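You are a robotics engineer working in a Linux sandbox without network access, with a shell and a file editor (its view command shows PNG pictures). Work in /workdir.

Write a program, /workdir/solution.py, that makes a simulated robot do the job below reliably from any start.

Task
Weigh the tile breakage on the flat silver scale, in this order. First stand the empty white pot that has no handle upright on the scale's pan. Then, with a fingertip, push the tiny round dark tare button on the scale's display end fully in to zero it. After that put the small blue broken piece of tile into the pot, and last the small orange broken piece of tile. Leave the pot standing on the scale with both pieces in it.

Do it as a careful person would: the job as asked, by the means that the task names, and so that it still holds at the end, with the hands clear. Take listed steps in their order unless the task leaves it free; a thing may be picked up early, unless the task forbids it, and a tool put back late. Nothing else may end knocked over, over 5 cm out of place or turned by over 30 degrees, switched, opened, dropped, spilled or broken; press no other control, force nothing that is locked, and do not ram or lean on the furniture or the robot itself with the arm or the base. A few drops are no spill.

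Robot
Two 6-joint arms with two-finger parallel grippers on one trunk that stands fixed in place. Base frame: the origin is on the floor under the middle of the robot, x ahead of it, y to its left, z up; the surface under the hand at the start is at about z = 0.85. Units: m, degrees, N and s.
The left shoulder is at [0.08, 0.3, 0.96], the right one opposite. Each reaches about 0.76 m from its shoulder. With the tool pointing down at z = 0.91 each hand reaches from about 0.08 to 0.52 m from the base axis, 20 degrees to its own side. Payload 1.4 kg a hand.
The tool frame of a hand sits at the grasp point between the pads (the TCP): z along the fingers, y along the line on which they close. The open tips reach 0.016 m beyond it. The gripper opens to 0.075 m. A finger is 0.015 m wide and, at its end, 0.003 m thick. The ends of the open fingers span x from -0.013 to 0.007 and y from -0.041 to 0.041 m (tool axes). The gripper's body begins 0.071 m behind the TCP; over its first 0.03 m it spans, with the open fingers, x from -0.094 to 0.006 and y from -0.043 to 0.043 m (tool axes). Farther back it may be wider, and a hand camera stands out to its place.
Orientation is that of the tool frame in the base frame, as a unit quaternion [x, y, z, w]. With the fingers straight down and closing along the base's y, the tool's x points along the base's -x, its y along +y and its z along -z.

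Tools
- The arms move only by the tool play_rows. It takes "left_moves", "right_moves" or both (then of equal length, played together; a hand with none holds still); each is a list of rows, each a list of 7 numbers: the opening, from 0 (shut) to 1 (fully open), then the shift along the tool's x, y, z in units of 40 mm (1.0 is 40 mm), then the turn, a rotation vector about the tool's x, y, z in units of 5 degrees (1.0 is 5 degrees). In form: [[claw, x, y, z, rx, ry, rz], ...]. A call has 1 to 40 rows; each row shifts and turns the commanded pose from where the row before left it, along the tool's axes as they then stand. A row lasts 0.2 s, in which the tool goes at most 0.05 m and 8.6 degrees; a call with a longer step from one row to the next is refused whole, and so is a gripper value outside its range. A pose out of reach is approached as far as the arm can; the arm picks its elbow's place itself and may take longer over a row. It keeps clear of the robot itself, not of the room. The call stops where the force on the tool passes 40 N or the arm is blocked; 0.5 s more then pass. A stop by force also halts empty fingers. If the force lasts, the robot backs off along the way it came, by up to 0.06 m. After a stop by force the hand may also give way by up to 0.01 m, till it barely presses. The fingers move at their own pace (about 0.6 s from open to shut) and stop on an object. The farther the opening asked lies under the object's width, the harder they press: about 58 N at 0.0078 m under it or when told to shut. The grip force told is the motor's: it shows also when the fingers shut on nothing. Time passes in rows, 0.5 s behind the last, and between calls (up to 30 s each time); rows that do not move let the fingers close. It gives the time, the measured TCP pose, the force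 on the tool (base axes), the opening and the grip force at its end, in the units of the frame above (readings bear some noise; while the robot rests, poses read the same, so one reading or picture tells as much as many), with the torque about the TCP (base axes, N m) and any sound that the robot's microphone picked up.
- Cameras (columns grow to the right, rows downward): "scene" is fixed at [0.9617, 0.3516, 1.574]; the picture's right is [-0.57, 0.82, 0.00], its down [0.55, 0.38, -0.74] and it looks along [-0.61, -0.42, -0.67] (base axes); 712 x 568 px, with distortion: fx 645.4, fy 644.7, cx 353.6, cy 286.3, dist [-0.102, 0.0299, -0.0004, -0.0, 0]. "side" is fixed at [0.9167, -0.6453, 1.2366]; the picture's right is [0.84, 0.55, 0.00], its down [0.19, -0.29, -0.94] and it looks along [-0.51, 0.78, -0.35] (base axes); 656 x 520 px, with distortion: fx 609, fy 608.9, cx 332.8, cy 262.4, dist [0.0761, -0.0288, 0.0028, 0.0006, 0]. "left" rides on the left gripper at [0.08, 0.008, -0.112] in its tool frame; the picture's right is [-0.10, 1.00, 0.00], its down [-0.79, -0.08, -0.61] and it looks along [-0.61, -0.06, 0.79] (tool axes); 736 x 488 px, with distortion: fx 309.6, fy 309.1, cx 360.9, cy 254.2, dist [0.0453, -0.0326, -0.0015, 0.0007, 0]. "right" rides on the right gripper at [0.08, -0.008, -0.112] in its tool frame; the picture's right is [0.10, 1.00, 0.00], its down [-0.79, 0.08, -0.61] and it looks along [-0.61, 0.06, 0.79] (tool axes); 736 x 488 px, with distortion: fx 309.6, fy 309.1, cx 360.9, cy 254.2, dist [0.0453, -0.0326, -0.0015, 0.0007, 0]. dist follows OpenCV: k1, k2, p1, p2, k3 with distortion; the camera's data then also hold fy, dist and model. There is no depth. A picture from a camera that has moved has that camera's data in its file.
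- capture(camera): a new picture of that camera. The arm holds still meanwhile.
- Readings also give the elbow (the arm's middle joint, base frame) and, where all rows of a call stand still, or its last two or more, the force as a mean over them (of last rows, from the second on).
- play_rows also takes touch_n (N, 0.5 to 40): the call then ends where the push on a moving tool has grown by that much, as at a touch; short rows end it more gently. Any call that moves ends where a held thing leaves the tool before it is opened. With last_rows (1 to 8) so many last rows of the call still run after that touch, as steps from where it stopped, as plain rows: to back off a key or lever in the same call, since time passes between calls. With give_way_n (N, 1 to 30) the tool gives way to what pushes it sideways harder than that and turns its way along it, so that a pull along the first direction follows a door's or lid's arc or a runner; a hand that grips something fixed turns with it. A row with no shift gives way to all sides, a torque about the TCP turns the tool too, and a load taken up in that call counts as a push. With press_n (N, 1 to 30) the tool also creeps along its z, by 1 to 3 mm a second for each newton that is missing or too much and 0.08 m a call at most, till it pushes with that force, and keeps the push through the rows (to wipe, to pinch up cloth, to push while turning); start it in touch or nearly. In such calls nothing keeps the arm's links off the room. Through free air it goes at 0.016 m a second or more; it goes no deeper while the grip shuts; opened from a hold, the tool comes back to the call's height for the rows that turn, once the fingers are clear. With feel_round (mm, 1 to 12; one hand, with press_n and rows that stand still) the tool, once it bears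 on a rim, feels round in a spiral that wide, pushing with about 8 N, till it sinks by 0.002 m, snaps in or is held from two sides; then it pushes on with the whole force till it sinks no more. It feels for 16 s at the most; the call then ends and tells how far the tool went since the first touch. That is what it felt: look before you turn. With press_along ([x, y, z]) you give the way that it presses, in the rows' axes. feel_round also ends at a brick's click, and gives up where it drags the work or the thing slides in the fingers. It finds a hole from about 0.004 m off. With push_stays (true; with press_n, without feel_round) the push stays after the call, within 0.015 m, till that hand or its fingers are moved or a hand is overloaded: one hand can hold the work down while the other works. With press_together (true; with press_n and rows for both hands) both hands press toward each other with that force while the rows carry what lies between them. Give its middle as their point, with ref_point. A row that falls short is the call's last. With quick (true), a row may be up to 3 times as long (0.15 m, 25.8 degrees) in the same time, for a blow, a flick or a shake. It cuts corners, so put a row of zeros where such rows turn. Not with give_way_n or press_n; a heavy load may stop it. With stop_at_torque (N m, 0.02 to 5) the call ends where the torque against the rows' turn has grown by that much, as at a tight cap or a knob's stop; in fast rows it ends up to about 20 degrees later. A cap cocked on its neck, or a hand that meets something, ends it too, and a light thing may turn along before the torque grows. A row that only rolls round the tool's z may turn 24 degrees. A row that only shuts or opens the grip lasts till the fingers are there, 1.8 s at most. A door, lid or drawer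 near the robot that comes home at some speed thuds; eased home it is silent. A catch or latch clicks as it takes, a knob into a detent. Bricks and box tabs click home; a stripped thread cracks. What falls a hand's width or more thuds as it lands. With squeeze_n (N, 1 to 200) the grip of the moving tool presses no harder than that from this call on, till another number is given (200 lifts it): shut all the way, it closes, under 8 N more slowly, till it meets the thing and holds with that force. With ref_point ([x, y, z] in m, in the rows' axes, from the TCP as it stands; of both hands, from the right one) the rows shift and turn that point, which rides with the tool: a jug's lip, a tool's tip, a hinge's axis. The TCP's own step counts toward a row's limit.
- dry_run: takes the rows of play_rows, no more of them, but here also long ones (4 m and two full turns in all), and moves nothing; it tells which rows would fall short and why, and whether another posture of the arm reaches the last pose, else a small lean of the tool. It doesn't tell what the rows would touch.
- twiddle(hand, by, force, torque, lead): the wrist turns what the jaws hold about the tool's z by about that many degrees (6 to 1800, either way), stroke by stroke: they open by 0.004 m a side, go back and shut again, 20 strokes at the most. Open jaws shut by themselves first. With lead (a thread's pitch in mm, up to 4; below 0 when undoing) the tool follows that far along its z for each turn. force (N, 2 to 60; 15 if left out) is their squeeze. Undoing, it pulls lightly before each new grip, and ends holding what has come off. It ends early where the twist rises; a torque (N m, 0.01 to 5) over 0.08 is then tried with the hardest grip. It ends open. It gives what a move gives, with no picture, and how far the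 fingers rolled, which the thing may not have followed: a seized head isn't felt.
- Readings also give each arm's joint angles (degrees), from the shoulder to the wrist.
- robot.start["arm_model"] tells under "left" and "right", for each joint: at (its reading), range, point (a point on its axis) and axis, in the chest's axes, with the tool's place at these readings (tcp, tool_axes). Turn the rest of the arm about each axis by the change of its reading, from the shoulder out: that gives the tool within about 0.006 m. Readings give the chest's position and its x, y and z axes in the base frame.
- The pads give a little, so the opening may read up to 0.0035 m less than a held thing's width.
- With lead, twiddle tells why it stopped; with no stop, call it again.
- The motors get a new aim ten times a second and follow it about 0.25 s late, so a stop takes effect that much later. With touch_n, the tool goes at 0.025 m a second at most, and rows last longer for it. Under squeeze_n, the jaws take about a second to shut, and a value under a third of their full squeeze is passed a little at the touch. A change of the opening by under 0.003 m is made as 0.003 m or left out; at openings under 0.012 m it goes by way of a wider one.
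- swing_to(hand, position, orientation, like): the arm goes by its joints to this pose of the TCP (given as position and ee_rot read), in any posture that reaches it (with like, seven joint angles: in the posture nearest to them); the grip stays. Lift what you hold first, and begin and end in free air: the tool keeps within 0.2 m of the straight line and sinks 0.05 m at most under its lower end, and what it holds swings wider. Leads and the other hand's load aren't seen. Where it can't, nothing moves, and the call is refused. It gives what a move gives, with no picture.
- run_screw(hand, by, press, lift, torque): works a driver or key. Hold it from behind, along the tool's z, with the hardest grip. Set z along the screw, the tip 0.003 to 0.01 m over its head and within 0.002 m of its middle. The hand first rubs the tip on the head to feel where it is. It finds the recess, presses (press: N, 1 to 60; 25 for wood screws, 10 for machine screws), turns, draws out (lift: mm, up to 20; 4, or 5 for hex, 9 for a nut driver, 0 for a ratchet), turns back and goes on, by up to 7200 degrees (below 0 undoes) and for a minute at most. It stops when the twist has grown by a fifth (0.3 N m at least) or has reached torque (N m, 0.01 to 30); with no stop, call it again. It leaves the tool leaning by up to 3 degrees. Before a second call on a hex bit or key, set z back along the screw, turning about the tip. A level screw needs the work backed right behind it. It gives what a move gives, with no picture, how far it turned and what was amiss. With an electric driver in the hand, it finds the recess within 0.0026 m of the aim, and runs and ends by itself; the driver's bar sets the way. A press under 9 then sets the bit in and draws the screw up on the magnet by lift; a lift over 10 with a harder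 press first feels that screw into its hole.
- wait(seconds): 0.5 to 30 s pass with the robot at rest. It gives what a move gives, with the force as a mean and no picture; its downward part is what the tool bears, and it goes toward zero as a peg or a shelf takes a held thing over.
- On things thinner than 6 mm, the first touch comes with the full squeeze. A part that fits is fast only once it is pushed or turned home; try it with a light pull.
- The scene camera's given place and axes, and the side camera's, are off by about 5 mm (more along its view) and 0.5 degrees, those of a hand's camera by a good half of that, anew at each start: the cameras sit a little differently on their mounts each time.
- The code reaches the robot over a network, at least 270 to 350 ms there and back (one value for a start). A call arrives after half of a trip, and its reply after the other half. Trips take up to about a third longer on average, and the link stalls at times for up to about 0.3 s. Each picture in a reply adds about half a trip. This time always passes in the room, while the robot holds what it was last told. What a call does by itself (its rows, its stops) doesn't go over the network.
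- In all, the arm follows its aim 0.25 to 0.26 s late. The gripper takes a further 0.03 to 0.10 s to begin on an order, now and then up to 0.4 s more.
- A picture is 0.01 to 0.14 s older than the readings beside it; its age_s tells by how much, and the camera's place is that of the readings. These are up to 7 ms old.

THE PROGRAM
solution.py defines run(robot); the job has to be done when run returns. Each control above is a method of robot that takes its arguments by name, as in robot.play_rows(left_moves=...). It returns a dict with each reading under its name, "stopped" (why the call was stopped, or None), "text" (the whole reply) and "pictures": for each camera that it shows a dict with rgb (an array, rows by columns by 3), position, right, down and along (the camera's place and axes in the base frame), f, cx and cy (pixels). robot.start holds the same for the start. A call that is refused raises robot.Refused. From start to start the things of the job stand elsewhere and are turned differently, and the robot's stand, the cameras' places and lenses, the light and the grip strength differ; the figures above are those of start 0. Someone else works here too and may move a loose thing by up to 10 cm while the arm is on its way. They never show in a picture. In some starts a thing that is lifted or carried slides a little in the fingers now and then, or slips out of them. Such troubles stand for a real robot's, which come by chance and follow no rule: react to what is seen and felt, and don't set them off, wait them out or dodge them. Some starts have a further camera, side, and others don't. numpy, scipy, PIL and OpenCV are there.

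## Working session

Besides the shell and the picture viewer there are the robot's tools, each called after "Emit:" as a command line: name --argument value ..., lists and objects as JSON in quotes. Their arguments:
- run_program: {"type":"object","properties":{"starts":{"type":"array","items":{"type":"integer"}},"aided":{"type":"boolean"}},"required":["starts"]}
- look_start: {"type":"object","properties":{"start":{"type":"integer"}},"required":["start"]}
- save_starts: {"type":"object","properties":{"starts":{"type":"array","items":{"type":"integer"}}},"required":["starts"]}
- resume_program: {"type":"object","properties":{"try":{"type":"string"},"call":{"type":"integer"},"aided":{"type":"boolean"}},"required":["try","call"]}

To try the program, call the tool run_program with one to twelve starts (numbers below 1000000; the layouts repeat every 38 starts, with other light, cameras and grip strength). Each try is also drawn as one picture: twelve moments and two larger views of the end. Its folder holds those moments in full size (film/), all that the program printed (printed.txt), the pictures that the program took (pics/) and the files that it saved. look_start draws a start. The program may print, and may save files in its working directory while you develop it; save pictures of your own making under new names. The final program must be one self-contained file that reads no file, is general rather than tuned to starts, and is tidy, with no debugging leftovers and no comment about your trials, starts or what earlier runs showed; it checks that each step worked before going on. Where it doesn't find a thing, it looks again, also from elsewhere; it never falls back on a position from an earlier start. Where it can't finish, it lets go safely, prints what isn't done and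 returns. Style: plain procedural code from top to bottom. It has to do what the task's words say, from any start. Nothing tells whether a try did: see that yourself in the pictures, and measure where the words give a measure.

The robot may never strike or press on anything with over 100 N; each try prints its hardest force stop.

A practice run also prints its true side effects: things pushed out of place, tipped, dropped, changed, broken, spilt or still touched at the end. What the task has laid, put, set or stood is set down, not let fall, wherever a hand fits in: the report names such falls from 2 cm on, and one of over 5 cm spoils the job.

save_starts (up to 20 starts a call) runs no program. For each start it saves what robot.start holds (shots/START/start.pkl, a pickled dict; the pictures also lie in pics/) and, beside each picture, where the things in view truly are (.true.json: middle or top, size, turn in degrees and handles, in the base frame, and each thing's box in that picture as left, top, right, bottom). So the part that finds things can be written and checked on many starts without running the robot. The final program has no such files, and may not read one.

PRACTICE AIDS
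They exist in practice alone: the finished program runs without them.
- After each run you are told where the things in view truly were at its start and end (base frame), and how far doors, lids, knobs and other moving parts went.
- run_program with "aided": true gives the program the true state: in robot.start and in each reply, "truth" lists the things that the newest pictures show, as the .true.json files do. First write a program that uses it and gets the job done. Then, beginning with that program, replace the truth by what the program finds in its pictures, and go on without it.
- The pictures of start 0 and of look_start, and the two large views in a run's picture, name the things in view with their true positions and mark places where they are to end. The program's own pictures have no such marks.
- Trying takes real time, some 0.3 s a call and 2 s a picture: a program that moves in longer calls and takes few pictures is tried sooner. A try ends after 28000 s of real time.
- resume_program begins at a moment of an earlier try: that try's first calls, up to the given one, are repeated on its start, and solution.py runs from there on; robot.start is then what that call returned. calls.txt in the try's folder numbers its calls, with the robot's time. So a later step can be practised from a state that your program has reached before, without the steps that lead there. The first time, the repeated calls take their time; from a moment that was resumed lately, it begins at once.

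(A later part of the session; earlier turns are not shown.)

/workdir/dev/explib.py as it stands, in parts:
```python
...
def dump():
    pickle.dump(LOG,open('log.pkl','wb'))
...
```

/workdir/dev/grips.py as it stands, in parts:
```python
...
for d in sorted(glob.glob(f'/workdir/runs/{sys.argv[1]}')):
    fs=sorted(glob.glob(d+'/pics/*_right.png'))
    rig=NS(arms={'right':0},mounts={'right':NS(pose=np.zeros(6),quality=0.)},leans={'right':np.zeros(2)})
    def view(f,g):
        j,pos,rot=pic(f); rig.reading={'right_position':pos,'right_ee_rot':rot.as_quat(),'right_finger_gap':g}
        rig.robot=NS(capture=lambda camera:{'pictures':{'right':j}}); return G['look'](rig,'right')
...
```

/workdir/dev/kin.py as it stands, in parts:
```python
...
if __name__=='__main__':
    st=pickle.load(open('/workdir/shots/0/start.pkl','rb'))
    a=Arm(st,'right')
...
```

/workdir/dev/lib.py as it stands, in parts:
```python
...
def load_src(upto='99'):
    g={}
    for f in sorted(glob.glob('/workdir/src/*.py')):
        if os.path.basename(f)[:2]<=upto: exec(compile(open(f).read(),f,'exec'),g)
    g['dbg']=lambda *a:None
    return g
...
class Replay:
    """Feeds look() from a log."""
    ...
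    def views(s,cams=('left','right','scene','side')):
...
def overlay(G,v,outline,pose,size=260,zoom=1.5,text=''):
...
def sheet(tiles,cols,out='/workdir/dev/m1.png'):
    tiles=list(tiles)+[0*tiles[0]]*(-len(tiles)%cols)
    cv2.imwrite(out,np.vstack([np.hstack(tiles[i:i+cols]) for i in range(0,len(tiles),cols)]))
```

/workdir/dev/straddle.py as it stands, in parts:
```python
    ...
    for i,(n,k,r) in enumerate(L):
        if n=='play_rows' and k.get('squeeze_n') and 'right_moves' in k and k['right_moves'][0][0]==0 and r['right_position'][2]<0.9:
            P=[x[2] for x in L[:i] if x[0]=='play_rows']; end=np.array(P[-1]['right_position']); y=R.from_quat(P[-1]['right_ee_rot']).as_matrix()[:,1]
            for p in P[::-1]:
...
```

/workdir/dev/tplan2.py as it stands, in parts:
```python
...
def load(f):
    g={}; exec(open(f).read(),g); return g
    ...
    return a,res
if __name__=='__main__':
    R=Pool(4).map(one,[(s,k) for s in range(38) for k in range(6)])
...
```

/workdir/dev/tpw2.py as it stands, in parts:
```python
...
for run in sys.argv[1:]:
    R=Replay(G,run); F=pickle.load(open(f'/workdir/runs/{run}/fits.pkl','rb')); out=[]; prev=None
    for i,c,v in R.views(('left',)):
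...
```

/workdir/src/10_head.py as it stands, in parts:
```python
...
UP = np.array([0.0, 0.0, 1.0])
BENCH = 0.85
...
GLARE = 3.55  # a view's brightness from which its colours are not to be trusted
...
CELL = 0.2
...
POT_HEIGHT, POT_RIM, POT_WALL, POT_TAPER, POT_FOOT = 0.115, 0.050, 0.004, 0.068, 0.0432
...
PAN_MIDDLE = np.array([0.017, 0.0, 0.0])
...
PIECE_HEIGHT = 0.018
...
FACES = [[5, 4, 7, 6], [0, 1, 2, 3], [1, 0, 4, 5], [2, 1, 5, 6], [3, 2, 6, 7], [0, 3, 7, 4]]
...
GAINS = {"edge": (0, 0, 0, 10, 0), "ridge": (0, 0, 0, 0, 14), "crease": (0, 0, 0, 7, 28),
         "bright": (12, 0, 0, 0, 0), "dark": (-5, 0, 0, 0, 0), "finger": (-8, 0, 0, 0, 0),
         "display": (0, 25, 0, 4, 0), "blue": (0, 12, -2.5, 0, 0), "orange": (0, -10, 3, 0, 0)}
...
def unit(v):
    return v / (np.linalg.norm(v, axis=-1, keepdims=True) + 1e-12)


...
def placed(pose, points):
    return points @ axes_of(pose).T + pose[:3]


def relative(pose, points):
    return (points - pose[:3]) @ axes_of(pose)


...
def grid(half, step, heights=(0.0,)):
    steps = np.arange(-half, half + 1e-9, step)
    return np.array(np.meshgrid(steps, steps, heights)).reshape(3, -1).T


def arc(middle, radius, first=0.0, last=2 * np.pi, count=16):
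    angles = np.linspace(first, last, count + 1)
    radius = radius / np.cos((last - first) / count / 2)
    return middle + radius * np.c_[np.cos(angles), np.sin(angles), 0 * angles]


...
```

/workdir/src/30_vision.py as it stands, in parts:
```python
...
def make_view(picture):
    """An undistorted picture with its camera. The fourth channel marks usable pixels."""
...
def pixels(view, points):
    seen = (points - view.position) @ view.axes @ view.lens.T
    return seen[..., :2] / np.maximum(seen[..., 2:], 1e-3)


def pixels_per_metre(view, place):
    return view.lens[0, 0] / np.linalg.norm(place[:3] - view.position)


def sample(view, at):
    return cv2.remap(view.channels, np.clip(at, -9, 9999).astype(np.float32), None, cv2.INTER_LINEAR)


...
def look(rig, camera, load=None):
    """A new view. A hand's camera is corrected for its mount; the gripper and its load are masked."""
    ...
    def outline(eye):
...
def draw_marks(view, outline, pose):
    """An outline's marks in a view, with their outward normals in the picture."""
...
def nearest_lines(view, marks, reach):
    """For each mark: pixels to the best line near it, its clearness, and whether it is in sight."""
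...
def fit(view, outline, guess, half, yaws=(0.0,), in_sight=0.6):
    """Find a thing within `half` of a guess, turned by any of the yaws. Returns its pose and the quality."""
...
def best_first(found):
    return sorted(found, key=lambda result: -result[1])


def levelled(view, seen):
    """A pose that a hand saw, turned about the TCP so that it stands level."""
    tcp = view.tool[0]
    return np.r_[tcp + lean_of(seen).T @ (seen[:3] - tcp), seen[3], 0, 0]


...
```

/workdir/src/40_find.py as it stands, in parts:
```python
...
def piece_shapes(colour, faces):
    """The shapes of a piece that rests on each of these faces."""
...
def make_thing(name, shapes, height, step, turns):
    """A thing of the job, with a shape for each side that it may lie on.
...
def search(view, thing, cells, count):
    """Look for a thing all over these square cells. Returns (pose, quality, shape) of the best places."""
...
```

View /workdir/dev/m3.png

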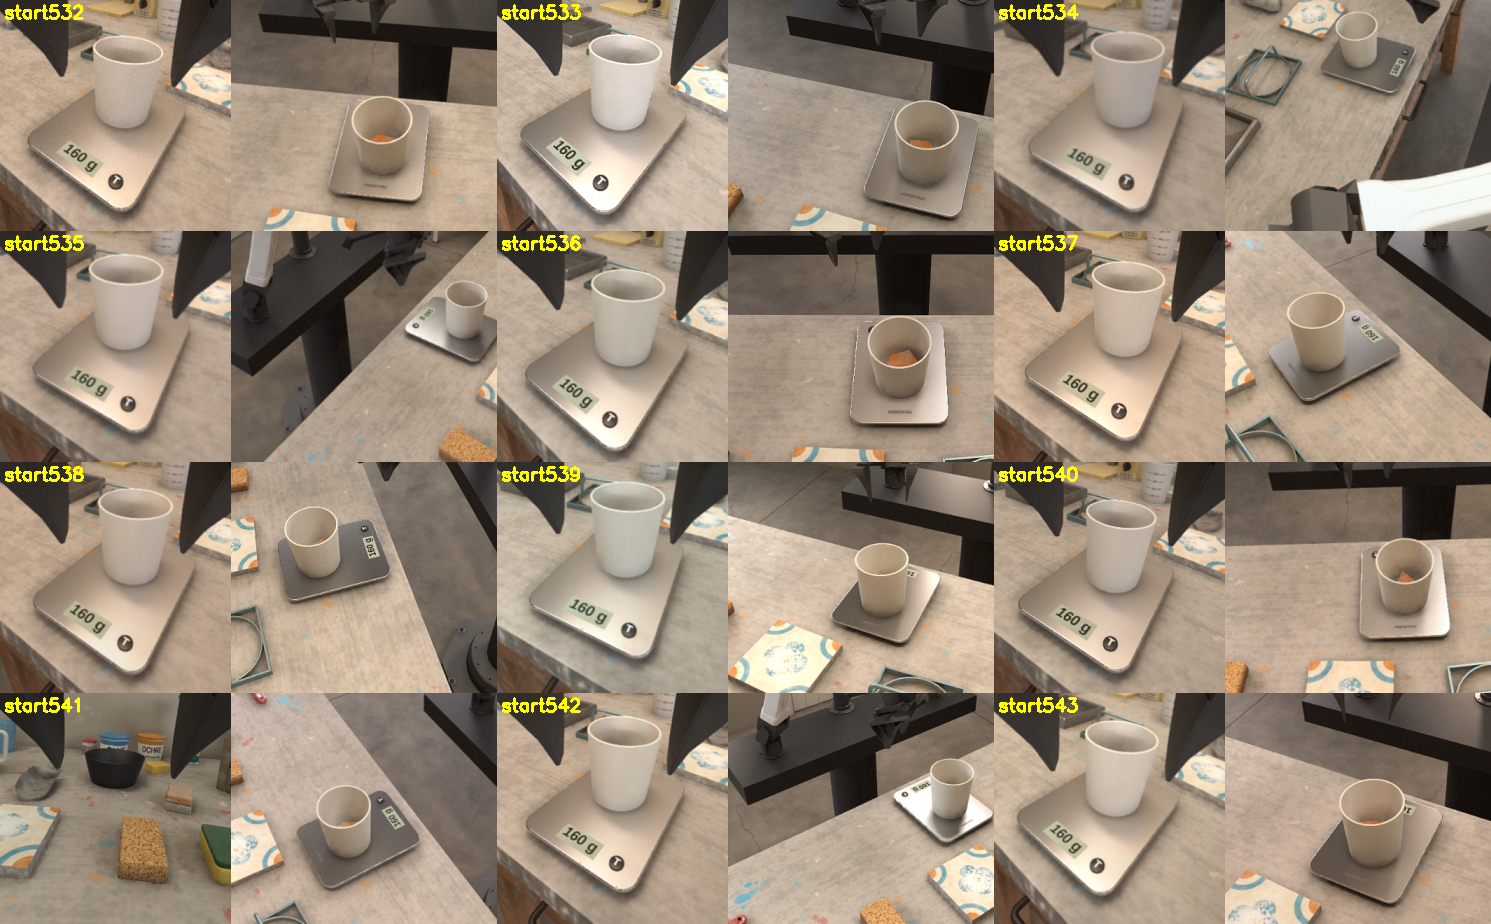

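View /workdir/dev/m4.png

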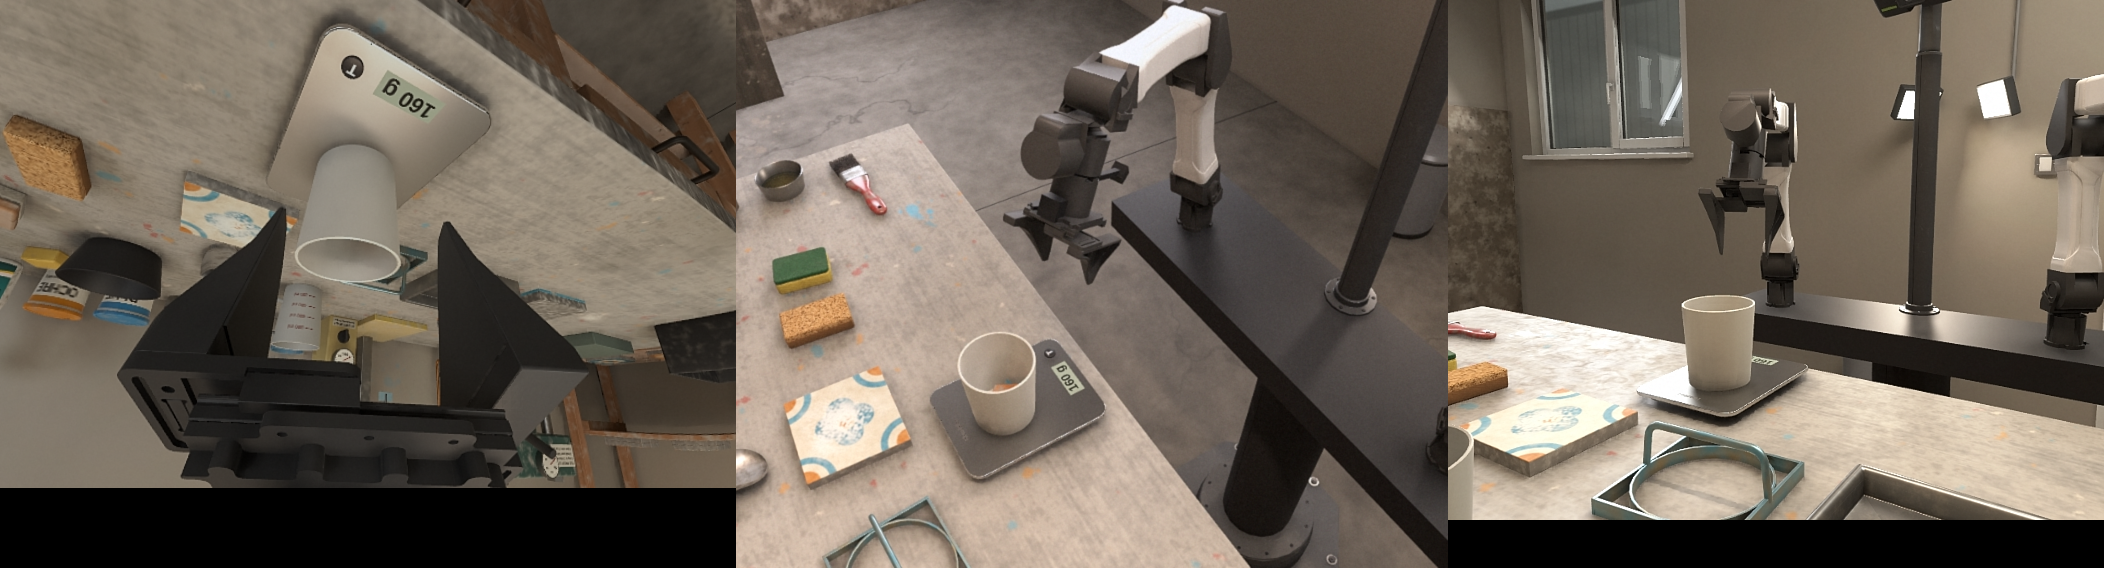

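```bash
cd /workdir && cat dev/tint2.py; cat dev/lib.py; cat dev/wrap.py; cat dev/sub.py
```

```text
import sys; sys.path.insert(0,'/workdir/dev')
from lib import *
G=load_src(); globals().update(G)
D=[];P=[]
def neg(view,scale,rim):
    places=PAN_MIDDLE+grid(0.075,0.003)
    rays = relative(scale, view.position) - places
    through = np.linalg.norm(places + rays * rim[2] / rays[:, 2:] - rim, axis=1) < POT_RIM + 0.01
    c = sample(view, pixels(view, placed(scale, places[None])))[0]
    return c[(c[:,3]>0.99)&~through,:3],np.median(c,0)[:3]
for d in sum([sorted(glob.glob('/workdir/runs/'+a+'*')) for a in sys.argv[1:]],[]):
    run=d.split('/')[-1]; F=pickle.load(open(d+'/fits.pkl','rb')); rp=Replay(G,run)
    sc={k:p for k,who,nm,g,p,q,pos,ax in F if who=='spot' and nm=='scale'}
    pt={k:p for k,who,nm,g,p,q,pos,ax in F if who=='spot' and nm=='pot' and k in sc and q>0.6}
    fixed=[]; lv=None
    tr=[np.array(t['centre']) for t in rp.start['truth'] if t['name'].startswith('broken')]
    for i,cam,v in rp.views():
        if cam in('scene','side') and i<12: fixed.append((cam,v,i))
        if i in sc and lv is None: lv=levelled(v,sc[i]); v0=v; s0=sc[i]
        if i in pt and not(run=='016_start194' and i>110): D.append((run,cam,i,*neg(v,sc[i],relative(sc[i],pt[i][:3]))))
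    for cam,v,i in fixed: D.append((run,cam,i,*neg(v,lv,UP*0.001+[1,0,0])))
    for cam,v,s in [(c,v,lv) for c,v,i in fixed]+[('right',v0,s0)]:
        med=neg(v,s,UP*0.001+[1,0,0])[1]
        for col,t in zip(('blue','orange'),tr):
            pts=placed(s,relative(lv,t+grid(0.008,0.002)))
            c=sample(v,pixels(v,pts[None]))[0]
            if c[:,3].min()>0.99: P.append((run,cam,col,np.median(c[:,:3],0),med))
pickle.dump((D,P),open('/workdir/dev/tint.pkl','wb'))
import glob,pickle,json,sys,time,os
def load_src(upto='99'):
    g={}
    for f in sorted(glob.glob('/workdir/src/*.py')):
        if os.path.basename(f)[:2]<=upto: exec(compile(open(f).read(),f,'exec'),g)
    g['dbg']=lambda *a:None
    return g
def truth_of(s):
    T={}
    for f in sorted(glob.glob(f'/workdir/shots/{s}/pics/*.true.json')):
        for t in json.load(open(f))['things']: T.setdefault((t['name'],tuple(t.get('centre',t.get('top')))),t)
    return list(T.values())

import numpy as np, cv2
from types import SimpleNamespace
class Replay:
    """Feeds look() from a log."""
    def __init__(s,G,run):
        s.G=G; s.L=pickle.load(open(f'/workdir/runs/{run}/log.pkl','rb')); s.start=s.L[0][2]
        s.rig=SimpleNamespace(robot=s,reading=s.start,arms={h:G['arm_of'](s.start,h) for h in('left','right')},mounts={h:SimpleNamespace(pose=np.zeros(6),quality=0.0) for h in('left','right')})
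    def capture(s,camera): return s.cur
    def views(s,cams=('left','right','scene','side')):
        for i,(n,k,r) in enumerate(s.L):
            if n=='capture':
                s.cur=r
                if k['camera'] in cams:
                    v=s.G['look'](s.rig,k['camera']); p=r['pictures'][k['camera']]
                    v.rgb=cv2.undistort(p['rgb'],v.lens,np.array(p['dist'],float)); v.truth=r.get('truth'); v.gap=s.rig.reading.get(k['camera']+'_finger_gap')
                    yield i,k['camera'],v
            elif 'left_position' in r: s.rig.reading=r
def overlay(G,v,outline,pose,size=260,zoom=1.5,text=''):
    m=G['draw_marks'](v,outline,pose); o,c,vis=G['nearest_lines'](v,m,1.5)
    ctr=m.at.mean(0); A=np.array([[zoom,0,size*zoom/2-zoom*ctr[0]],[0,zoom,size*zoom/2-zoom*ctr[1]]])
    im=cv2.warpAffine(np.ascontiguousarray(v.rgb[...,::-1]),A,(int(size*zoom),)*2,flags=cv2.INTER_CUBIC)
    for a,oo,cc,vv in zip(m.at,o,c,vis):
        p=A@np.r_[a,1]; col=(255,0,255) if not vv else (0,255,0) if cc*np.exp(-.5*(oo/1.2)**2)>0.5 else (0,0,255)
        cv2.circle(im,(int(p[0]*16),int(p[1]*16)),20,col,-1,cv2.LINE_AA,4)
    cv2.putText(im,text,(3,14),0,0.45,(0,255,255),1,cv2.LINE_AA)
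    return im
def sheet(tiles,cols,out='/workdir/dev/m1.png'):
    tiles=list(tiles)+[0*tiles[0]]*(-len(tiles)%cols)
    cv2.imwrite(out,np.vstack([np.hstack(tiles[i:i+cols]) for i in range(0,len(tiles),cols)]))


# ---- development wrapper
import pickle as _pk, time as _tm, sys as _sys, traceback as _tb
_LOG=[]
_NOTES=[]
def dbg(*a):
    _NOTES.append(f'[{len(_LOG)-1}] '+' '.join(str(np.round(x,4).tolist()) if isinstance(x,(np.ndarray,float,np.floating)) else str(x) for x in a))
class _Spy:
    def __init__(s,r): s._r=r; s.start=r.start; s.Refused=r.Refused
    def __getattr__(s,n):
        f=getattr(s._r,n)
        def g(**k):
            r=f(**k); _LOG.append((n,k,r))
            if r.get('stopped'): dbg('STOPPED',r['stopped'])
            if 'heard' in r.get('text',''): dbg('HEARD',[l for l in r['text'].split('\n') if 'heard' in l])
            return r
        return g
_FITS=[]; _SH=piece_shapes('blue',FACES)
def _trace(name,show):
    f=globals()[name]
    def g(*a,**k):
        try: r=f(*a,**k)
        except Setback as e:
            dbg(name,'SETBACK',e); raise
        s=show(r,*a,**k)
        if s is not None: dbg(name,*s)
        return r
    globals()[name]=g
def _showfit(r,view,outline,guess,*a,**k):
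    who=_sys._getframe(2).f_code.co_name
    if who=='<listcomp>': who=_sys._getframe(3).f_code.co_name
    if who=='search': return None
    nm=outline.__name__.split('_')[0]
    if nm=='outline':
        cl=dict(zip(outline.__code__.co_freevars,[c.cell_contents for c in outline.__closure__]))
        k=[np.allclose(sh.vertices,cl['vertices']) for sh in _SH].index(True)
        nm=cl['colour']+['','F','E2','E3','E4','E5'][k]
    _FITS.append((len(_LOG)-1,who,nm,guess,r[0],r[1],view.position,view.axes))
    return (who,nm,'q %.2f'%r[1],'moved',np.round((r[0]-guess)[:3]*1000,1),'yaw %.1f'%np.degrees(r[0][3]-guess[3]),'lean',np.round(np.degrees(r[0][4:]),1))
_trace('fit',_showfit)
_trace('search',lambda r,v,t,*a:(t.name,[(np.round(p[:2],3).tolist(),round(float(q),2)) for p,q,_ in best_first(r)[:3]]))
_trace('same_figures',lambda r,a,b:(r,float(cv2.matchTemplate(a,b[4:-4,4:-4],cv2.TM_CCOEFF_NORMED).max()),'std',float(a.std()),float(b.std())))
_trace('plan_pinch',lambda r,rig,p:('open',r[2],'tilt %.0f'%np.degrees(np.arccos(-r[1][2,2])),'roll %.0f'%np.degrees(np.arcsin(r[1][2,1])),'dir %.0f'%np.degrees(np.arctan2(r[1][1,1],r[1][0,1]))))
_trace('deepest_place',lambda r,a,b:(r,'lowest',r[2]+a[:,2].min(),r[2]+b[:,2].min()))
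_trace('set_fingers',lambda r,rig,h,o:(h,o,gap(rig,h)) if o==0 else None)
_trace('close_in',lambda r,rig,h,t,*a,**k:(t.name,'tilt %.0f'%np.degrees(np.arccos(-tool_pose(rig,h)[1][2,2]))))
_trace('pot_is_on_pan',lambda r,rig,v:(r,rig.pot.seen is not None and relative(rig.scale.seen,placed(rig.pot.seen,-POT_HEIGHT*UP))-PAN_MIDDLE))
def _stay(r,view,e):
    sh=grid(0.09,0.003); sc=scores(view,lambda eye:pot_outline(eye)[48:],e,sh@axes_of(e).T,2.5)
    return ('best %.2f near %.2f'%(sc.max(),sc[np.linalg.norm(sh,axis=1)<0.012].max()),)
_trace('check_pot_stays',_stay)
_trace('fell_beside_pot',lambda r,*a:(r,))
_run=run
def run(robot):
    _LOG.append(('start',{},robot.start))
    try: _run(_Spy(robot))
    except Exception: dbg(_tb.format_exc()); raise
    finally:
        _pk.dump(_LOG,open('log.pkl','wb')); _pk.dump(_FITS,open('fits.pkl','wb')); open('notes.txt','w').write('\n'.join(_NOTES)+'\n')
def sub(f,a,b):
    f='/workdir/src/'+f
    s=open(f).read(); assert s.count(a)==1,(f,a,s.count(a)); open(f,'w').write(s.replace(a,b))
```

```bash
cd /workdir && cat > dev/fb.py <<'E'
import sys; sys.path.insert(0,'/workdir/dev')
from lib import *
G=load_src(); globals().update(G)
def pic(f):
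    p=json.load(open(f+'.json')); p['rgb']=cv2.imread(f+'.png')[...,::-1].copy(); return p
d='/workdir/runs/031_start541/pics/'
v=make_view(pic(d+'201_right'))
g=np.array([0.54,-0.1,0.868,0,0,0.]); v.tool=(v.position,np.eye(3))
seen,q=fit(v,scale_outline,g,0.024); print(seen,q)
rim=np.array([0.021,0.003,0.115])
tiles=[]
for name,f,poses in (('right','201_right',[seen]),('scene','202_scene',[g+np.r_[dx,dy,dz,0,0,0] for dx,dy,dz in((0,0,0),(.008,0,0),(-.008,0,0),(0,.008,0),(0,-.008,0),(0,0,.008),(0,0,-.008))]),('side','203_side',[g+np.r_[dx,dy,dz,0,0,0] for dx,dy,dz in((0,0,0),(.008,0,0),(-.008,0,0),(0,.008,0),(0,-.008,0),(0,0,.008),(0,0,-.008))])):
    view=make_view(pic(d+f))
    for scale in poses:
        places=PAN_MIDDLE+grid(0.075,0.003)
        rays = relative(scale, view.position) - places
        past_mouth = np.linalg.norm(places + rays * rim[2] / rays[:, 2:] - rim, axis=1) > POT_RIM + 0.01
        colours = sample(view, pixels(view, placed(scale, places[None])))[0]
        usable = past_mouth & (colours[:, 3] > 0.99) & (colours[:, 0] < GLARE)
        tint = colours[:, :3] @ GAINS['orange'][:3]
        t=usable & (tint > np.median(tint[usable]) + 1)
        print(name,np.round(scale[:3]-g[:3],3),'elev %.0f'%np.degrees(np.arcsin(unit(rays.mean(0))[2])),usable.sum(),t.sum(),np.round(np.percentile(tint[usable],[5,25,50,75,95,99]),2), np.round(np.median(places[t],0),3) if t.any() else '')
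E
python3 dev/fb.py
```

```text
[ 0.54249686 -0.0982024   0.86371118 -0.01036198  0.03282885  0.02206084] 0.826498071849804
right [ 0.002  0.002 -0.004] elev 42 2601 0 [0.22 0.27 0.45 0.64 0.71 0.77] 
scene [0. 0. 0.] elev 55 1868 33 [0.55 0.64 0.77 0.95 1.13 2.49] [ 0.005 -0.012  0.   ]
scene [0.008 0.    0.   ] elev 55 1882 31 [0.55 0.64 0.77 0.96 1.14 2.41] [-0.004 -0.012  0.   ]
scene [-0.008  0.     0.   ] elev 55 1863 40 [0.55 0.63 0.77 0.95 1.13 2.5 ] [ 0.014 -0.012  0.   ]
scene [0.    0.008 0.   ] elev 55 1880 3 [0.55 0.64 0.75 0.9  1.1  1.15] [ 0.002 -0.015  0.   ]
scene [ 0.    -0.008  0.   ] elev 54 1869 36 [0.55 0.64 0.8  1.   1.17 2.52] [ 0.007 -0.006  0.   ]
scene [0.    0.    0.008] elev 55 1863 35 [0.55 0.64 0.79 0.98 1.15 2.5 ] [ 0.008 -0.006  0.   ]
scene [ 0.     0.    -0.008] elev 55 1878 17 [0.55 0.64 0.76 0.92 1.11 1.27] [-0.001 -0.015  0.   ]
side [0. 0. 0.] elev 20 2176 0 [0.47 0.56 0.71 0.84 0.92 0.96] 
side [0.008 0.    0.   ] elev 20 2097 0 [0.47 0.57 0.7  0.84 0.92 0.96] 
side [-0.008  0.     0.   ] elev 20 2244 0 [0.47 0.56 0.71 0.85 0.93 0.96] 
side [0.    0.008 0.   ] elev 20 2248 0 [0.48 0.56 0.67 0.83 0.92 0.96] 
side [ 0.    -0.008  0.   ] elev 20 2088 0 [0.47 0.57 0.73 0.86 0.93 0.96] 
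side [0.    0.    0.008] elev 20 2180 0 [0.4  0.57 0.75 0.87 0.94 0.96] 
side [ 0.     0.    -0.008] elev 21 2162 0 [0.46 0.55 0.64 0.82 0.91 0.95] 
```

```bash
cd /workdir && cat > dev/neg.py <<'E'
"""Qualities of piece outlines on things that are no pieces, from the pictures of an unaided run."""
import sys; sys.path.insert(0,'/workdir/dev')
from lib import *
from multiprocessing import Pool
G=load_src(); globals().update(G)
cv2.setNumThreads(1)
def pic(f):
    p=json.load(open(f+'.json')); p['rgb']=cv2.imread(f+'.png')[...,::-1].copy(); return p
st=pickle.load(open('/workdir/shots/0/start.pkl','rb'))
p0=st['pictures']['right']; R0=Rotation.from_quat(st['right_ee_rot']).as_matrix()
C0=Rotation.from_matrix(np.array([p0[k] for k in('right','down','along')]).T).as_matrix()
CT=R0.T@C0; PT=R0.T@(np.array(p0['position'])-st['right_position'])
class Fake:
    def capture(s,camera): return {'pictures':{camera:s.p}}
def handview(f,rig):
    p=pic(f); C=Rotation.from_matrix(np.array([p[k] for k in('right','down','along')]).T).as_matrix()
    R=C@CT.T; rig.robot.p=p
    rig.reading={'right_position':np.array(p['position'])-R@PT,'right_ee_rot':Rotation.from_matrix(R).as_quat(),'right_finger_gap':0.075}
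    v=look(rig,'right'); v.rgb=cv2.undistort(p['rgb'],v.lens,np.array(p['dist'],float)); return v
d='/workdir/runs/031_start541/pics/'
rig=SimpleNamespace(robot=Fake(),arms={'right':0},mounts={'right':SimpleNamespace(pose=np.zeros(6),quality=0.)})
handview(d+'013_right',rig)
def job(a):
    f,col=a
    v=handview(f,rig); th=make_thing(col,piece_shapes(col,FACES),PIECE_HEIGHT,0.006,18)
    ray=v.tool[1]@[-0.28,0,1]; c=v.position+ray*(BENCH-v.position[2])/ray[2]
    r=best_first(search(v,th,c+grid(CELL/2,CELL),3)); r=[x for x in r if np.linalg.norm(x[0][:2]-c[:2])<0.16]
    p,q,s=r[0]
    return f,col,p,q,th.shapes.index(s),overlay(G,v,s.outline,p,140,1.5,'%s %s %.2f f%d'%(f[-9:-6],col,q,th.shapes.index(s)))
if __name__=='__main__':
    fs=[f[:-4] for f in sorted(glob.glob(d+'*_right.png')) if int(f[-13:-10])>=205]
    keep=[];seen=[]
    for f in fs:
        p=np.array(json.load(open(f+'.json'))['position'])
        if all(np.linalg.norm(p-s)>0.02 for s in seen): keep.append(f); seen.append(p)
    print(len(fs),len(keep))
    with Pool(os.cpu_count()) as P: R=P.map(job,[(f,c) for f in keep for c in('orange','blue')])
    R.sort(key=lambda r:-r[3])
    for r in R[:30]: print(r[0][-9:],r[1],np.round(r[2][:3],3),'%.2f'%r[3],r[4])
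    sheet([r[5] for r in R[:21]],7)
E
nproc; time python3 dev/neg.py
python3 - <<'E'
import glob,pickle,numpy as np,collections
Q=collections.defaultdict(list)
for f in sorted(glob.glob('/workdir/runs/*/fits.pkl')):
    run=f.split('/')[-2]
    if int(run[:3])<16: continue
    F=pickle.load(open(f,'rb')); best={}
    for k,who,nm,g,p,q,pos,ax in F:
        if who=='spot' and nm[:4] in('blue','oran'):
            key=(k,nm[:4]); best[key]=max(best.get(key,(0,)),(q,nm))
    for (k,c),(q,nm) in best.items(): Q[c].append((round(q,2),run,k,nm))
for c in Q: print(c,len(Q[c]),np.percentile([x[0] for x in Q[c]],[5,10,25,50,75]),sorted(Q[c])[:40])
E
```

```text
2
82 19
blue 73 [0.64  0.662 0.69  0.74  0.75 ] [(np.float64(0.12), '019_start1', 78, 'blueE4'), (np.float64(0.58), '019_start9', 122, 'blueF'), (np.float64(0.64), '019_start1', 80, 'blueE3'), (np.float64(0.64), '019_start1', 109, 'blueE5'), (np.float64(0.64), '019_start13', 81, 'blue'), (np.float64(0.65), '019_start1', 152, 'blueE5'), (np.float64(0.65), '027_start377', 71, 'blue'), (np.float64(0.66), '019_start1', 163, 'blueE5'), (np.float64(0.67), '019_start1', 141, 'blueE5'), (np.float64(0.67), '021_start217', 63, 'blue'), (np.float64(0.67), '027_start374', 71, 'blue'), (np.float64(0.68), '019_start1', 93, 'blueE5'), (np.float64(0.68), '019_start1', 125, 'blueE5'), (np.float64(0.68), '019_start13', 60, 'blue'), (np.float64(0.68), '020_start216', 61, 'blue'), (np.float64(0.68), '021_start225', 62, 'blue'), (np.float64(0.68), '027_start373', 59, 'blue'), (np.float64(0.69), '020_start202', 65, 'blue'), (np.float64(0.69), '020_start209', 59, 'blue'), (np.float64(0.7), '016_start192', 59, 'blue'), (np.float64(0.7), '019_start1', 60, 'blue'), (np.float64(0.7), '019_start1', 82, 'blueE5'), (np.float64(0.7), '021_start221', 61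, 'blue'), (np.float64(0.7), '026_start335', 70, 'blue'), (np.float64(0.71), '020_start205', 59, 'blue'), (np.float64(0.71), '021_start220', 59, 'blue'), (np.float64(0.71), '027_start361', 60, 'blue'), (np.float64(0.72), '019_start2', 66, 'blue'), (np.float64(0.72), '019_start2', 85, 'blueE4'), (np.float64(0.72), '021_start222', 64, 'blue'), (np.float64(0.72), '021_start226', 65, 'blue'), (np.float64(0.73), '016_start190', 59, 'blue'), (np.float64(0.73), '018_start1', 75, 'blue'), (np.float64(0.73), '027_start350', 66, 'blue'), (np.float64(0.73), '030_start27', 71, 'blue'), (np.float64(0.73), '030_start32', 61, 'blue'), (np.float64(0.74), '016_start191', 81, 'blue'), (np.float64(0.74), '016_start193', 64, 'blue'), (np.float64(0.74), '018_start1', 57, 'blue'), (np.float64(0.74), '018_start9', 77, 'blue')]
oran 509 [0.06 0.08 0.21 0.35 0.6 ] [(np.float64(0.01), '019_start13', 81, 'orange'), (np.float64(0.04), '018_start1', 483, 'orangeF'), (np.float64(0.05), '018_start1', 122, 'orange'), (np.float64(0.05), '018_start1', 144, 'orange'), (np.float64(0.05), '018_start1', 182, 'orange'), (np.float64(0.05), '018_start1', 198, 'orangeF'), (np.float64(0.05), '018_start1', 220, 'orange'), (np.float64(0.05), '018_start1', 258, 'orange'), (np.float64(0.05), '018_start1', 349, 'orangeF'), (np.float64(0.05), '018_start1', 386, 'orange'), (np.float64(0.05), '018_start1', 407, 'orange'), (np.float64(0.05), '018_start1', 461, 'orange'), (np.float64(0.05), '018_start1', 499, 'orange'), (np.float64(0.05), '018_start1', 522, 'orange'), (np.float64(0.05), '018_start6', 132, 'orangeF'), (np.float64(0.05), '018_start9', 232, 'orangeF'), (np.float64(0.05), '018_start9', 272, 'orangeF'), (np.float64(0.05), '018_start9', 391, 'orange'), (np.float64(0.05), '018_start9', 510, 'orange'), (np.float64(0.05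), '018_start9', 550, 'orangeF'), (np.float64(0.06), '018_start1', 160, 'orangeF'), (np.float64(0.06), '018_start1', 236, 'orange'), (np.float64(0.06), '018_start1', 274, 'orangeF'), (np.float64(0.06), '018_start1', 296, 'orangeF'), (np.float64(0.06), '018_start1', 312, 'orangeF'), (np.float64(0.06), '018_start1', 333, 'orange'), (np.float64(0.06), '018_start1', 370, 'orange'), (np.float64(0.06), '018_start1', 423, 'orangeF'), (np.float64(0.06), '018_start1', 445, 'orange'), (np.float64(0.06), '018_start12', 129, 'orange'), (np.float64(0.06), '018_start9', 154, 'orangeF'), (np.float64(0.06), '018_start9', 189, 'orangeF'), (np.float64(0.06), '018_start9', 228, 'orangeF'), (np.float64(0.06), '018_start9', 268, 'orangeF'), (np.float64(0.06), '018_start9', 307, 'orangeF'), (np.float64(0.06), '018_start9', 311, 'orangeF'), (np.float64(0.06), '018_start9', 347, 'orangeF'), (np.float64(0.06), '018_start9', 351, 'orangeF'), (np.float64(0.06), '018_start9', 387, 'orangeF'), (np.float64(0.06), '018_start9', 427, 'orangeF')]multiprocessing.pool.RemoteTraceback: 
"""
Traceback (most recent call last):
  File "/workdir/dev/neg.py", line 28, in job
    p,q,s=r[0]
          ~^^^
IndexError: list index out of range
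"""

The above exception was the direct cause of the following exception:

Traceback (most recent call last):
  File "/workdir/dev/neg.py", line 37, in <module>
    with Pool(os.cpu_count()) as P: R=P.map(job,[(f,c) for f in keep for c in('orange','blue')])
                                      ~~~~~^^^^^^^^^^^^^^^^^^^^^^^^^^^^^^^^^^^^^^^^^^^^^^^^^^^^^
IndexError: list index out of range

real	1m14.627s
user	2m26.016s
sys	0m0.360s
```

```bash
cd /workdir && sed -i 's/r=\[x for x in r if np.linalg.norm(x\[0\]\[:2\]-c\[:2\])<0.16\]/r=[x for x in r if np.linalg.norm(x[0][:2]-c[:2])<0.16] or r/' dev/neg.py && time python3 dev/neg.py
```

```text
82 19
231_right blue [0.275 0.447 0.837] 0.69 4
226_right orange [0.305 0.247 0.872] 0.68 3
231_right orange [0.269 0.326 0.924] 0.64 5
233_right orange [ 0.696 -0.445  0.894] 0.63 3
314_right orange [ 0.694 -0.389  0.902] 0.63 3
240_right orange [0.382 0.247 0.851] 0.63 4
298_right orange [0.295 0.359 0.869] 0.63 5
360_right orange [ 0.744 -0.395  0.876] 0.60 5
228_right orange [0.279 0.302 0.89 ] 0.59 2
245_right orange [ 0.756 -0.395  0.871] 0.58 2
298_right blue [0.307 0.522 0.821] 0.57 4
314_right blue [ 0.691 -0.509  0.906] 0.56 4
215_right orange [ 0.744 -0.397  0.874] 0.55 5
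215_right blue [ 0.763 -0.549  0.862] 0.55 4
243_right blue [ 0.703 -0.545  0.892] 0.55 2
218_right orange [ 0.254 -0.513  0.928] 0.54 5
360_right blue [ 0.739 -0.531  0.88 ] 0.52 2
243_right orange [ 0.699 -0.438  0.895] 0.51 3
321_right orange [ 0.964 -0.543  0.86 ] 0.49 0
233_right blue [ 0.709 -0.55   0.886] 0.49 2
211_right orange [ 0.573 -0.756  0.856] 0.47 1
221_right orange [ 0.327 -0.323  0.863] 0.45 3
211_right blue [ 0.7   -0.557  0.902] 0.45 1
245_right blue [ 0.729 -0.36   0.861] 0.42 1
224_right orange [ 0.258 -0.126  0.893] 0.40 4
321_right blue [ 0.826 -0.502  0.867] 0.40 4
218_right blue [ 0.29  -0.525  0.874] 0.39 5
236_right blue [ 0.677 -0.259  0.869] 0.36 4
250_right orange [ 0.369 -0.087  0.862] 0.36 5
221_right blue [ 0.275 -0.348  0.877] 0.34 3
real	1m15.633s
user	2m23.342s
sys	0m0.251s
```

View /workdir/dev/m1.png

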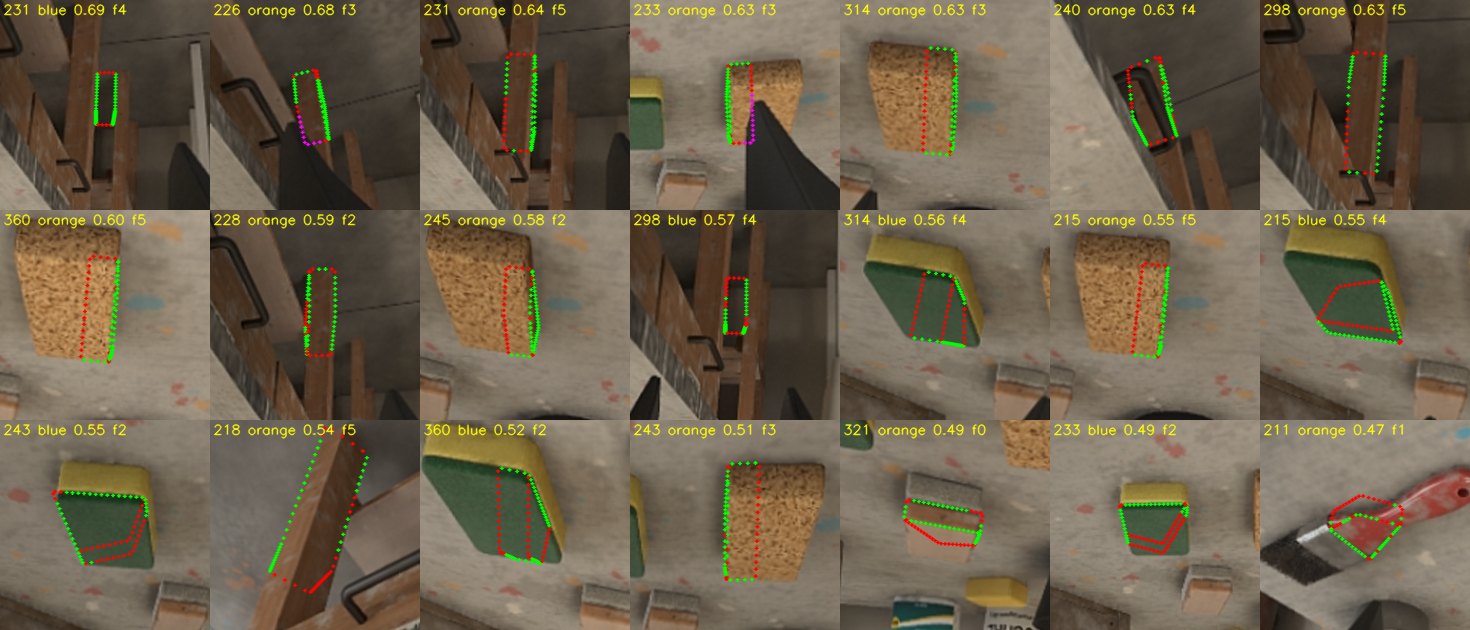

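```bash
cd /workdir && cat > dev/closed.py <<'E'
import sys; sys.path.insert(0,'/workdir/dev')
from neg import *
def closed(view,outline,pose):
    marks=draw_marks(view,lambda eye:[m for m in outline(eye) if m[0]!='crease'],pose)
    offset,clear,visible=nearest_lines(view,marks,1.5)
    sup=clear*np.exp(-0.5*(offset/1.2)**2)
    sides=(marks.normals@arc(0*UP,1,count=8)[:8,:2].T>0.7)&visible[:,None]
    n=sides.sum(0)
    per=(sup@sides)[n>=2]/n[n>=2]
    per2=(clear@sides)[n>=2]/n[n>=2]
    return sup[visible].mean() if visible.any() else 0,per.min() if len(per) else 0,per2.min() if len(per) else 0,visible.mean()
def job2(a):
    f,col=a
    v=handview(f,rig); th=make_thing(col,piece_shapes(col,FACES),PIECE_HEIGHT,0.006,18)
    ray=v.tool[1]@[-0.28,0,1]; c=v.position+ray*(BENCH-v.position[2])/ray[2]
    r=best_first(search(v,th,c+grid(CELL/2,CELL),3))
    return [(f[-9:],col,round(q,2),th.shapes.index(s),*np.round(closed(v,s.outline,p),2).tolist()) for p,q,s in r if q>=0.5]
def job3(run):
    F=pickle.load(open(f'/workdir/runs/{run}/fits.pkl','rb')); rp=Replay(G,run); best={}; out=[]
    for k,who,nm,g,p,q,pos,ax in F:
        if who=='spot' and nm[:4] in('blue','oran') and q>=0.5:
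            key=(k,'blue' if nm[0]=='b' else 'orange')
            if q>best.get(key,(0,))[0]: best[key]=(q,nm,p)
    ks={k for k,c in best}
    for i,cam,v in rp.views(('right',)):
        for col in('blue','orange'):
            if (i,col) in best:
                q,nm,p=best[i,col]; k=['','F','E2','E3','E4','E5'].index(nm[len(col):])
                sh=piece_shapes(col,FACES)[k]
                tr=[np.array(t['centre']) for t in (v.truth or []) if t['name'].startswith('broken')]
                dist=min([np.linalg.norm(t[:2]-levelled(v,p)[:2]) for t in tr] or [9])
                out.append((run,i,col,round(q,2),k,round(float(dist),3),*np.round(closed(v,sh.outline,p),2).tolist()))
    return out
if __name__=='__main__':
    runs=[f.split('/')[-2] for f in sorted(glob.glob('/workdir/runs/*/fits.pkl')) if int(f.split('/')[-2][:3])>=16 and os.path.exists(f.replace('fits','log'))]
    with Pool(2) as P:
        T=sum(P.map(job3,runs),[])
        fs=[f[:-4] for f in sorted(glob.glob(d+'*_right.png')) if int(f[-13:-10])>=205]
        keep=[];seen=[]
        for f in fs:
            p=np.array(json.load(open(f+'.json'))['position'])
            if all(np.linalg.norm(p-s)>0.02 for s in seen): keep.append(f); seen.append(p)
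        N=sum(P.map(job2,[(f,c) for f in keep for c in('orange','blue')]),[])
    pickle.dump((T,N),open('/workdir/dev/closed.pkl','wb'))
E
time python3 dev/closed.py; python3 - <<'E'
import pickle,numpy as np
T,N=pickle.load(open('/workdir/dev/closed.pkl','rb'))
true=[t for t in T if t[5]<0.04]; false=[t for t in T if t[5]>=0.04]
print(len(true),len(false),len(N))
A=np.array([t[6:] for t in true]); print(np.percentile(A,[0,2,5,25,50],axis=0))
for t in sorted(true,key=lambda t:t[7])[:14]: print('T',*t)
for t in sorted(false,key=lambda t:-t[7])[:14]: print('F',*t)
for t in sorted(N,key=lambda t:-t[5])[:14]: print('N',*t)
E
```

```text
200 8 108
[[0.07   0.01   0.03   0.57  ]
 [0.6    0.1192 0.1798 0.7892]
 [0.62   0.16   0.2395 0.83  ]
 [0.68   0.3    0.3675 1.    ]
 [0.73   0.51   0.58   1.    ]]
T 018_start6 134 orange 0.84 1 0.001 0.07 0.01 0.03 1.0
T 019_start1 93 orange 0.56 0 0.002 0.6 0.02 0.09 1.0
T 019_start1 82 orange 0.56 0 0.002 0.6 0.08 0.18 1.0
T 021_start222 64 orange 0.76 0 0.005 0.78 0.08 0.13 0.92
T 019_start9 122 blue 0.58 1 0.004 0.54 0.12 0.21 1.0
T 030_start32 61 orange 0.76 0 0.006 0.76 0.12 0.17 0.91
T 019_start1 109 orange 0.61 0 0.004 0.62 0.13 0.24 1.0
T 018_start6 60 orange 0.74 0 0.003 0.72 0.15 0.22 0.79
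T 020_start213 58 orange 0.75 0 0.003 0.77 0.15 0.27 1.0
T 026_start335 70 orange 0.76 0 0.012 0.76 0.16 0.21 1.0
T 030_start32 93 orange 0.78 0 0.006 0.79 0.16 0.23 1.0
T 021_start222 96 orange 0.76 0 0.007 0.77 0.17 0.2 1.0
T 027_start373 91 orange 0.74 0 0.005 0.77 0.18 0.24 1.0
T 030_start403 99 orange 0.75 0 0.004 0.77 0.18 0.24 1.0
F 019_start1 109 blue 0.64 5 0.045 0.64 0.28 0.35 1.0
F 019_start1 125 blue 0.68 5 0.04 0.68 0.25 0.25 1.0
F 018_start1 530 orange 0.52 0 0.3 0.52 0.06 0.07 1.0
F 018_start1 378 orange 0.51 0 0.298 0.5 0.04 0.05 1.0
F 018_start1 190 orange 0.51 0 0.299 0.5 0.03 0.04 1.0
F 018_start1 304 orange 0.5 0 0.3 0.48 0.03 0.04 1.0
F 018_start1 453 orange 0.51 0 0.299 0.48 0.03 0.04 1.0
F 018_start1 491 orange 0.5 0 0.297 0.5 0.03 0.03 1.0
N 226_right orange 0.68 3 0.64 0.58 0.63 0.83
N 226_right orange 0.68 5 0.65 0.58 0.64 0.81
N 226_right orange 0.68 3 0.65 0.57 0.62 0.83
N 226_right orange 0.68 3 0.65 0.57 0.62 0.83
N 226_right orange 0.68 5 0.66 0.57 0.64 0.81
N 226_right orange 0.63 4 0.63 0.53 0.63 0.75
N 226_right orange 0.63 4 0.63 0.53 0.63 0.75
N 226_right orange 0.51 2 0.61 0.42 0.59 0.71
N 226_right orange 0.51 2 0.58 0.38 0.54 0.74
N 240_right orange 0.6 2 0.54 0.36 0.36 1.0
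N 243_right blue 0.52 2 0.59 0.22 0.29 1.0
N 211_right blue 0.51 2 0.6 0.18 0.35 1.0
N 231_right orange 0.64 5 0.58 0.15 0.15 1.0
N 240_right orange 0.63 4 0.58 0.15 0.15 1.0
real	1m32.097s
user	2m49.544s
sys	0m3.221s
```

```bash
cd /workdir && python3 - <<'E'
s=open('dev/closed.py').read()
a=s.index('def closed'); b=s.index('def job2')
s=s[:a]+'''def closed(view,outline,pose):
    marks=draw_marks(view,lambda eye:[m for m in outline(eye) if m[0]!='crease'],pose)
    mid=marks.at.mean(0); ppm=pixels_per_metre(view,pose)
    inner=sample(view,mid+np.array([0.2,0.4,0.6])[:,None,None]*(marks.at-mid))
    ring=sample(view,marks.at+np.array([0.003,0.005,0.008])[:,None,None]*ppm*marks.normals)
    return dict(inner=inner,ring=ring,gain=marks.gains[0,:3],tile=overlay(G,view,outline,pose,120,1.5))
'''+s[b:]
s=s.replace('*np.round(closed(v,s.outline,p),2).tolist()','closed(v,s.outline,p)').replace('*np.round(closed(v,sh.outline,p),2).tolist()','closed(v,sh.outline,p)')
open('dev/closed.py','w').write(s)
E
python3 dev/closed.py; cat > dev/closed2.py <<'E'
import sys; sys.path.insert(0,'/workdir/dev')
from lib import *
T,N=pickle.load(open('/workdir/dev/closed.pkl','rb'))
true=[t for t in T if t[5]<0.05]; false=[t for t in T if t[5]>=0.05]+N
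def m(x,pi,pr,k):
    i=x['inner'].reshape(-1,4); r=x['ring'][k]
    i=i[i[:,3]>0.99,:3]@x['gain']; r=r[r[:,3]>0.99,:3]@x['gain']
    return np.percentile(i,pi)-np.percentile(r,pr) if len(i) and len(r) else -9
for pi in(50,75):
  for pr in(75,85,90,95):
    for k in(0,1,2):
      a=np.array([m(t[-1],pi,pr,k) for t in true]); b=np.array([m(t[-1],pi,pr,k) for t in false])
      print(pi,pr,k,np.round(np.sort(a)[[0,1,2,3,5,10,100]],2),np.round(np.sort(b)[::-1][[0,2,5,10,20,50]],2))
f=lambda t:m(t[-1],75,90,1)
tiles=[]
for t in sorted(true,key=f)[:14]+sorted(false,key=f)[::-1][:14]:
    im=t[-1]['tile'].copy(); cv2.putText(im,'%s %s %.2f'%(t[0][-9:],t[1],f(t)),(2,12),0,0.4,(0,255,255),1); tiles.append(im)
sheet(tiles,7)
E
python3 dev/closed2.py
```

```text
50 75 0 [-1.58 -1.27  0.98  1.41  1.49  1.84  2.55] [2.25 1.61 1.57 1.51 1.28 1.05]
50 75 1 [-1.51 -1.24  1.43  1.46  2.06  2.17  2.67] [2.35 2.33 1.7  1.67 1.48 1.16]
50 75 2 [-1.52 -1.25  1.44  2.    2.07  2.23  2.68] [2.44 2.33 1.72 1.69 1.53 1.38]
50 85 0 [-1.58 -1.28  0.64  0.67  0.71  0.81  2.51] [1.54 1.53 1.52 1.41 1.09 0.41]
50 85 1 [-1.52 -1.26  0.35  0.52  0.57  0.76  2.63] [2.25 1.67 1.65 1.53 1.15 0.54]
50 85 2 [-1.53 -1.26  0.5   0.57  0.6   1.16  2.64] [2.34 2.14 1.67 1.67 1.43 0.59]
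50 90 0 [-1.59 -1.29  0.05  0.23  0.31  0.52  2.48] [1.52 1.5  1.5  1.3  0.56 0.17]
50 90 1 [-1.53 -1.27  0.13  0.14  0.2   0.54  2.6 ] [1.64 1.63 1.62 1.46 0.81 0.18]
50 90 2 [-1.55 -1.28 -0.22 -0.14  0.04  0.6   2.63] [2.29 1.5  1.45 1.37 0.92 0.27]
50 95 0 [-1.6  -1.32 -0.51 -0.11  0.    0.25  2.43] [1.49 1.47 1.23 0.63 0.18 0.04]
50 95 1 [-1.54 -1.28 -0.42 -0.18 -0.1   0.13  2.55] [1.43 1.39 1.25 0.51 0.18 0.02]
50 95 2 [-1.56 -1.29 -0.75 -0.66 -0.63 -0.12  2.59] [1.65 1.18 1.1  1.03 0.21 0.07]
75 75 0 [-0.5   0.82  1.83  1.86  2.11  2.45  3.12] [2.35 1.66 1.66 1.64 1.33 1.1 ]
75 75 1 [-0.43  0.85  1.9   2.29  2.65  2.7   3.21] [2.46 2.42 1.77 1.76 1.56 1.22]
75 75 2 [-0.44  0.84  1.88  2.64  2.69  2.76  3.22] [2.54 2.43 1.8  1.79 1.62 1.45]
75 85 0 [-0.5   0.81  1.26  1.27  1.33  1.64  3.08] [1.64 1.62 1.61 1.57 1.13 0.45]
75 85 1 [-0.44  0.83  0.98  1.1   1.2   1.53  3.17] [2.35 1.74 1.74 1.68 1.21 0.59]
75 85 2 [-0.45  0.83  1.13  1.18  1.21  1.84  3.18] [2.44 2.24 1.75 1.74 1.49 0.66]
75 90 0 [-0.51  0.8   0.85  0.89  0.9   1.17  3.04] [1.6  1.6  1.58 1.52 0.62 0.22]
75 90 1 [-0.45  0.7   0.76  0.79  0.82  1.39  3.14] [1.72 1.72 1.71 1.59 0.86 0.23]
75 90 2 [-0.46  0.41  0.44  0.56  0.66  1.45  3.16] [2.39 1.6  1.54 1.47 0.98 0.31]
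75 95 0 [-0.52  0.34  0.47  0.52  0.77  0.86  2.98] [1.56 1.55 1.31 0.93 0.25 0.1 ]
75 95 1 [-0.46  0.43  0.44  0.45  0.51  0.81  3.1 ] [1.51 1.47 1.33 0.77 0.24 0.11]
75 95 2 [-0.48 -0.17 -0.09 -0.04  0.01  0.8   3.12] [1.75 1.25 1.18 1.09 0.28 0.13]
```

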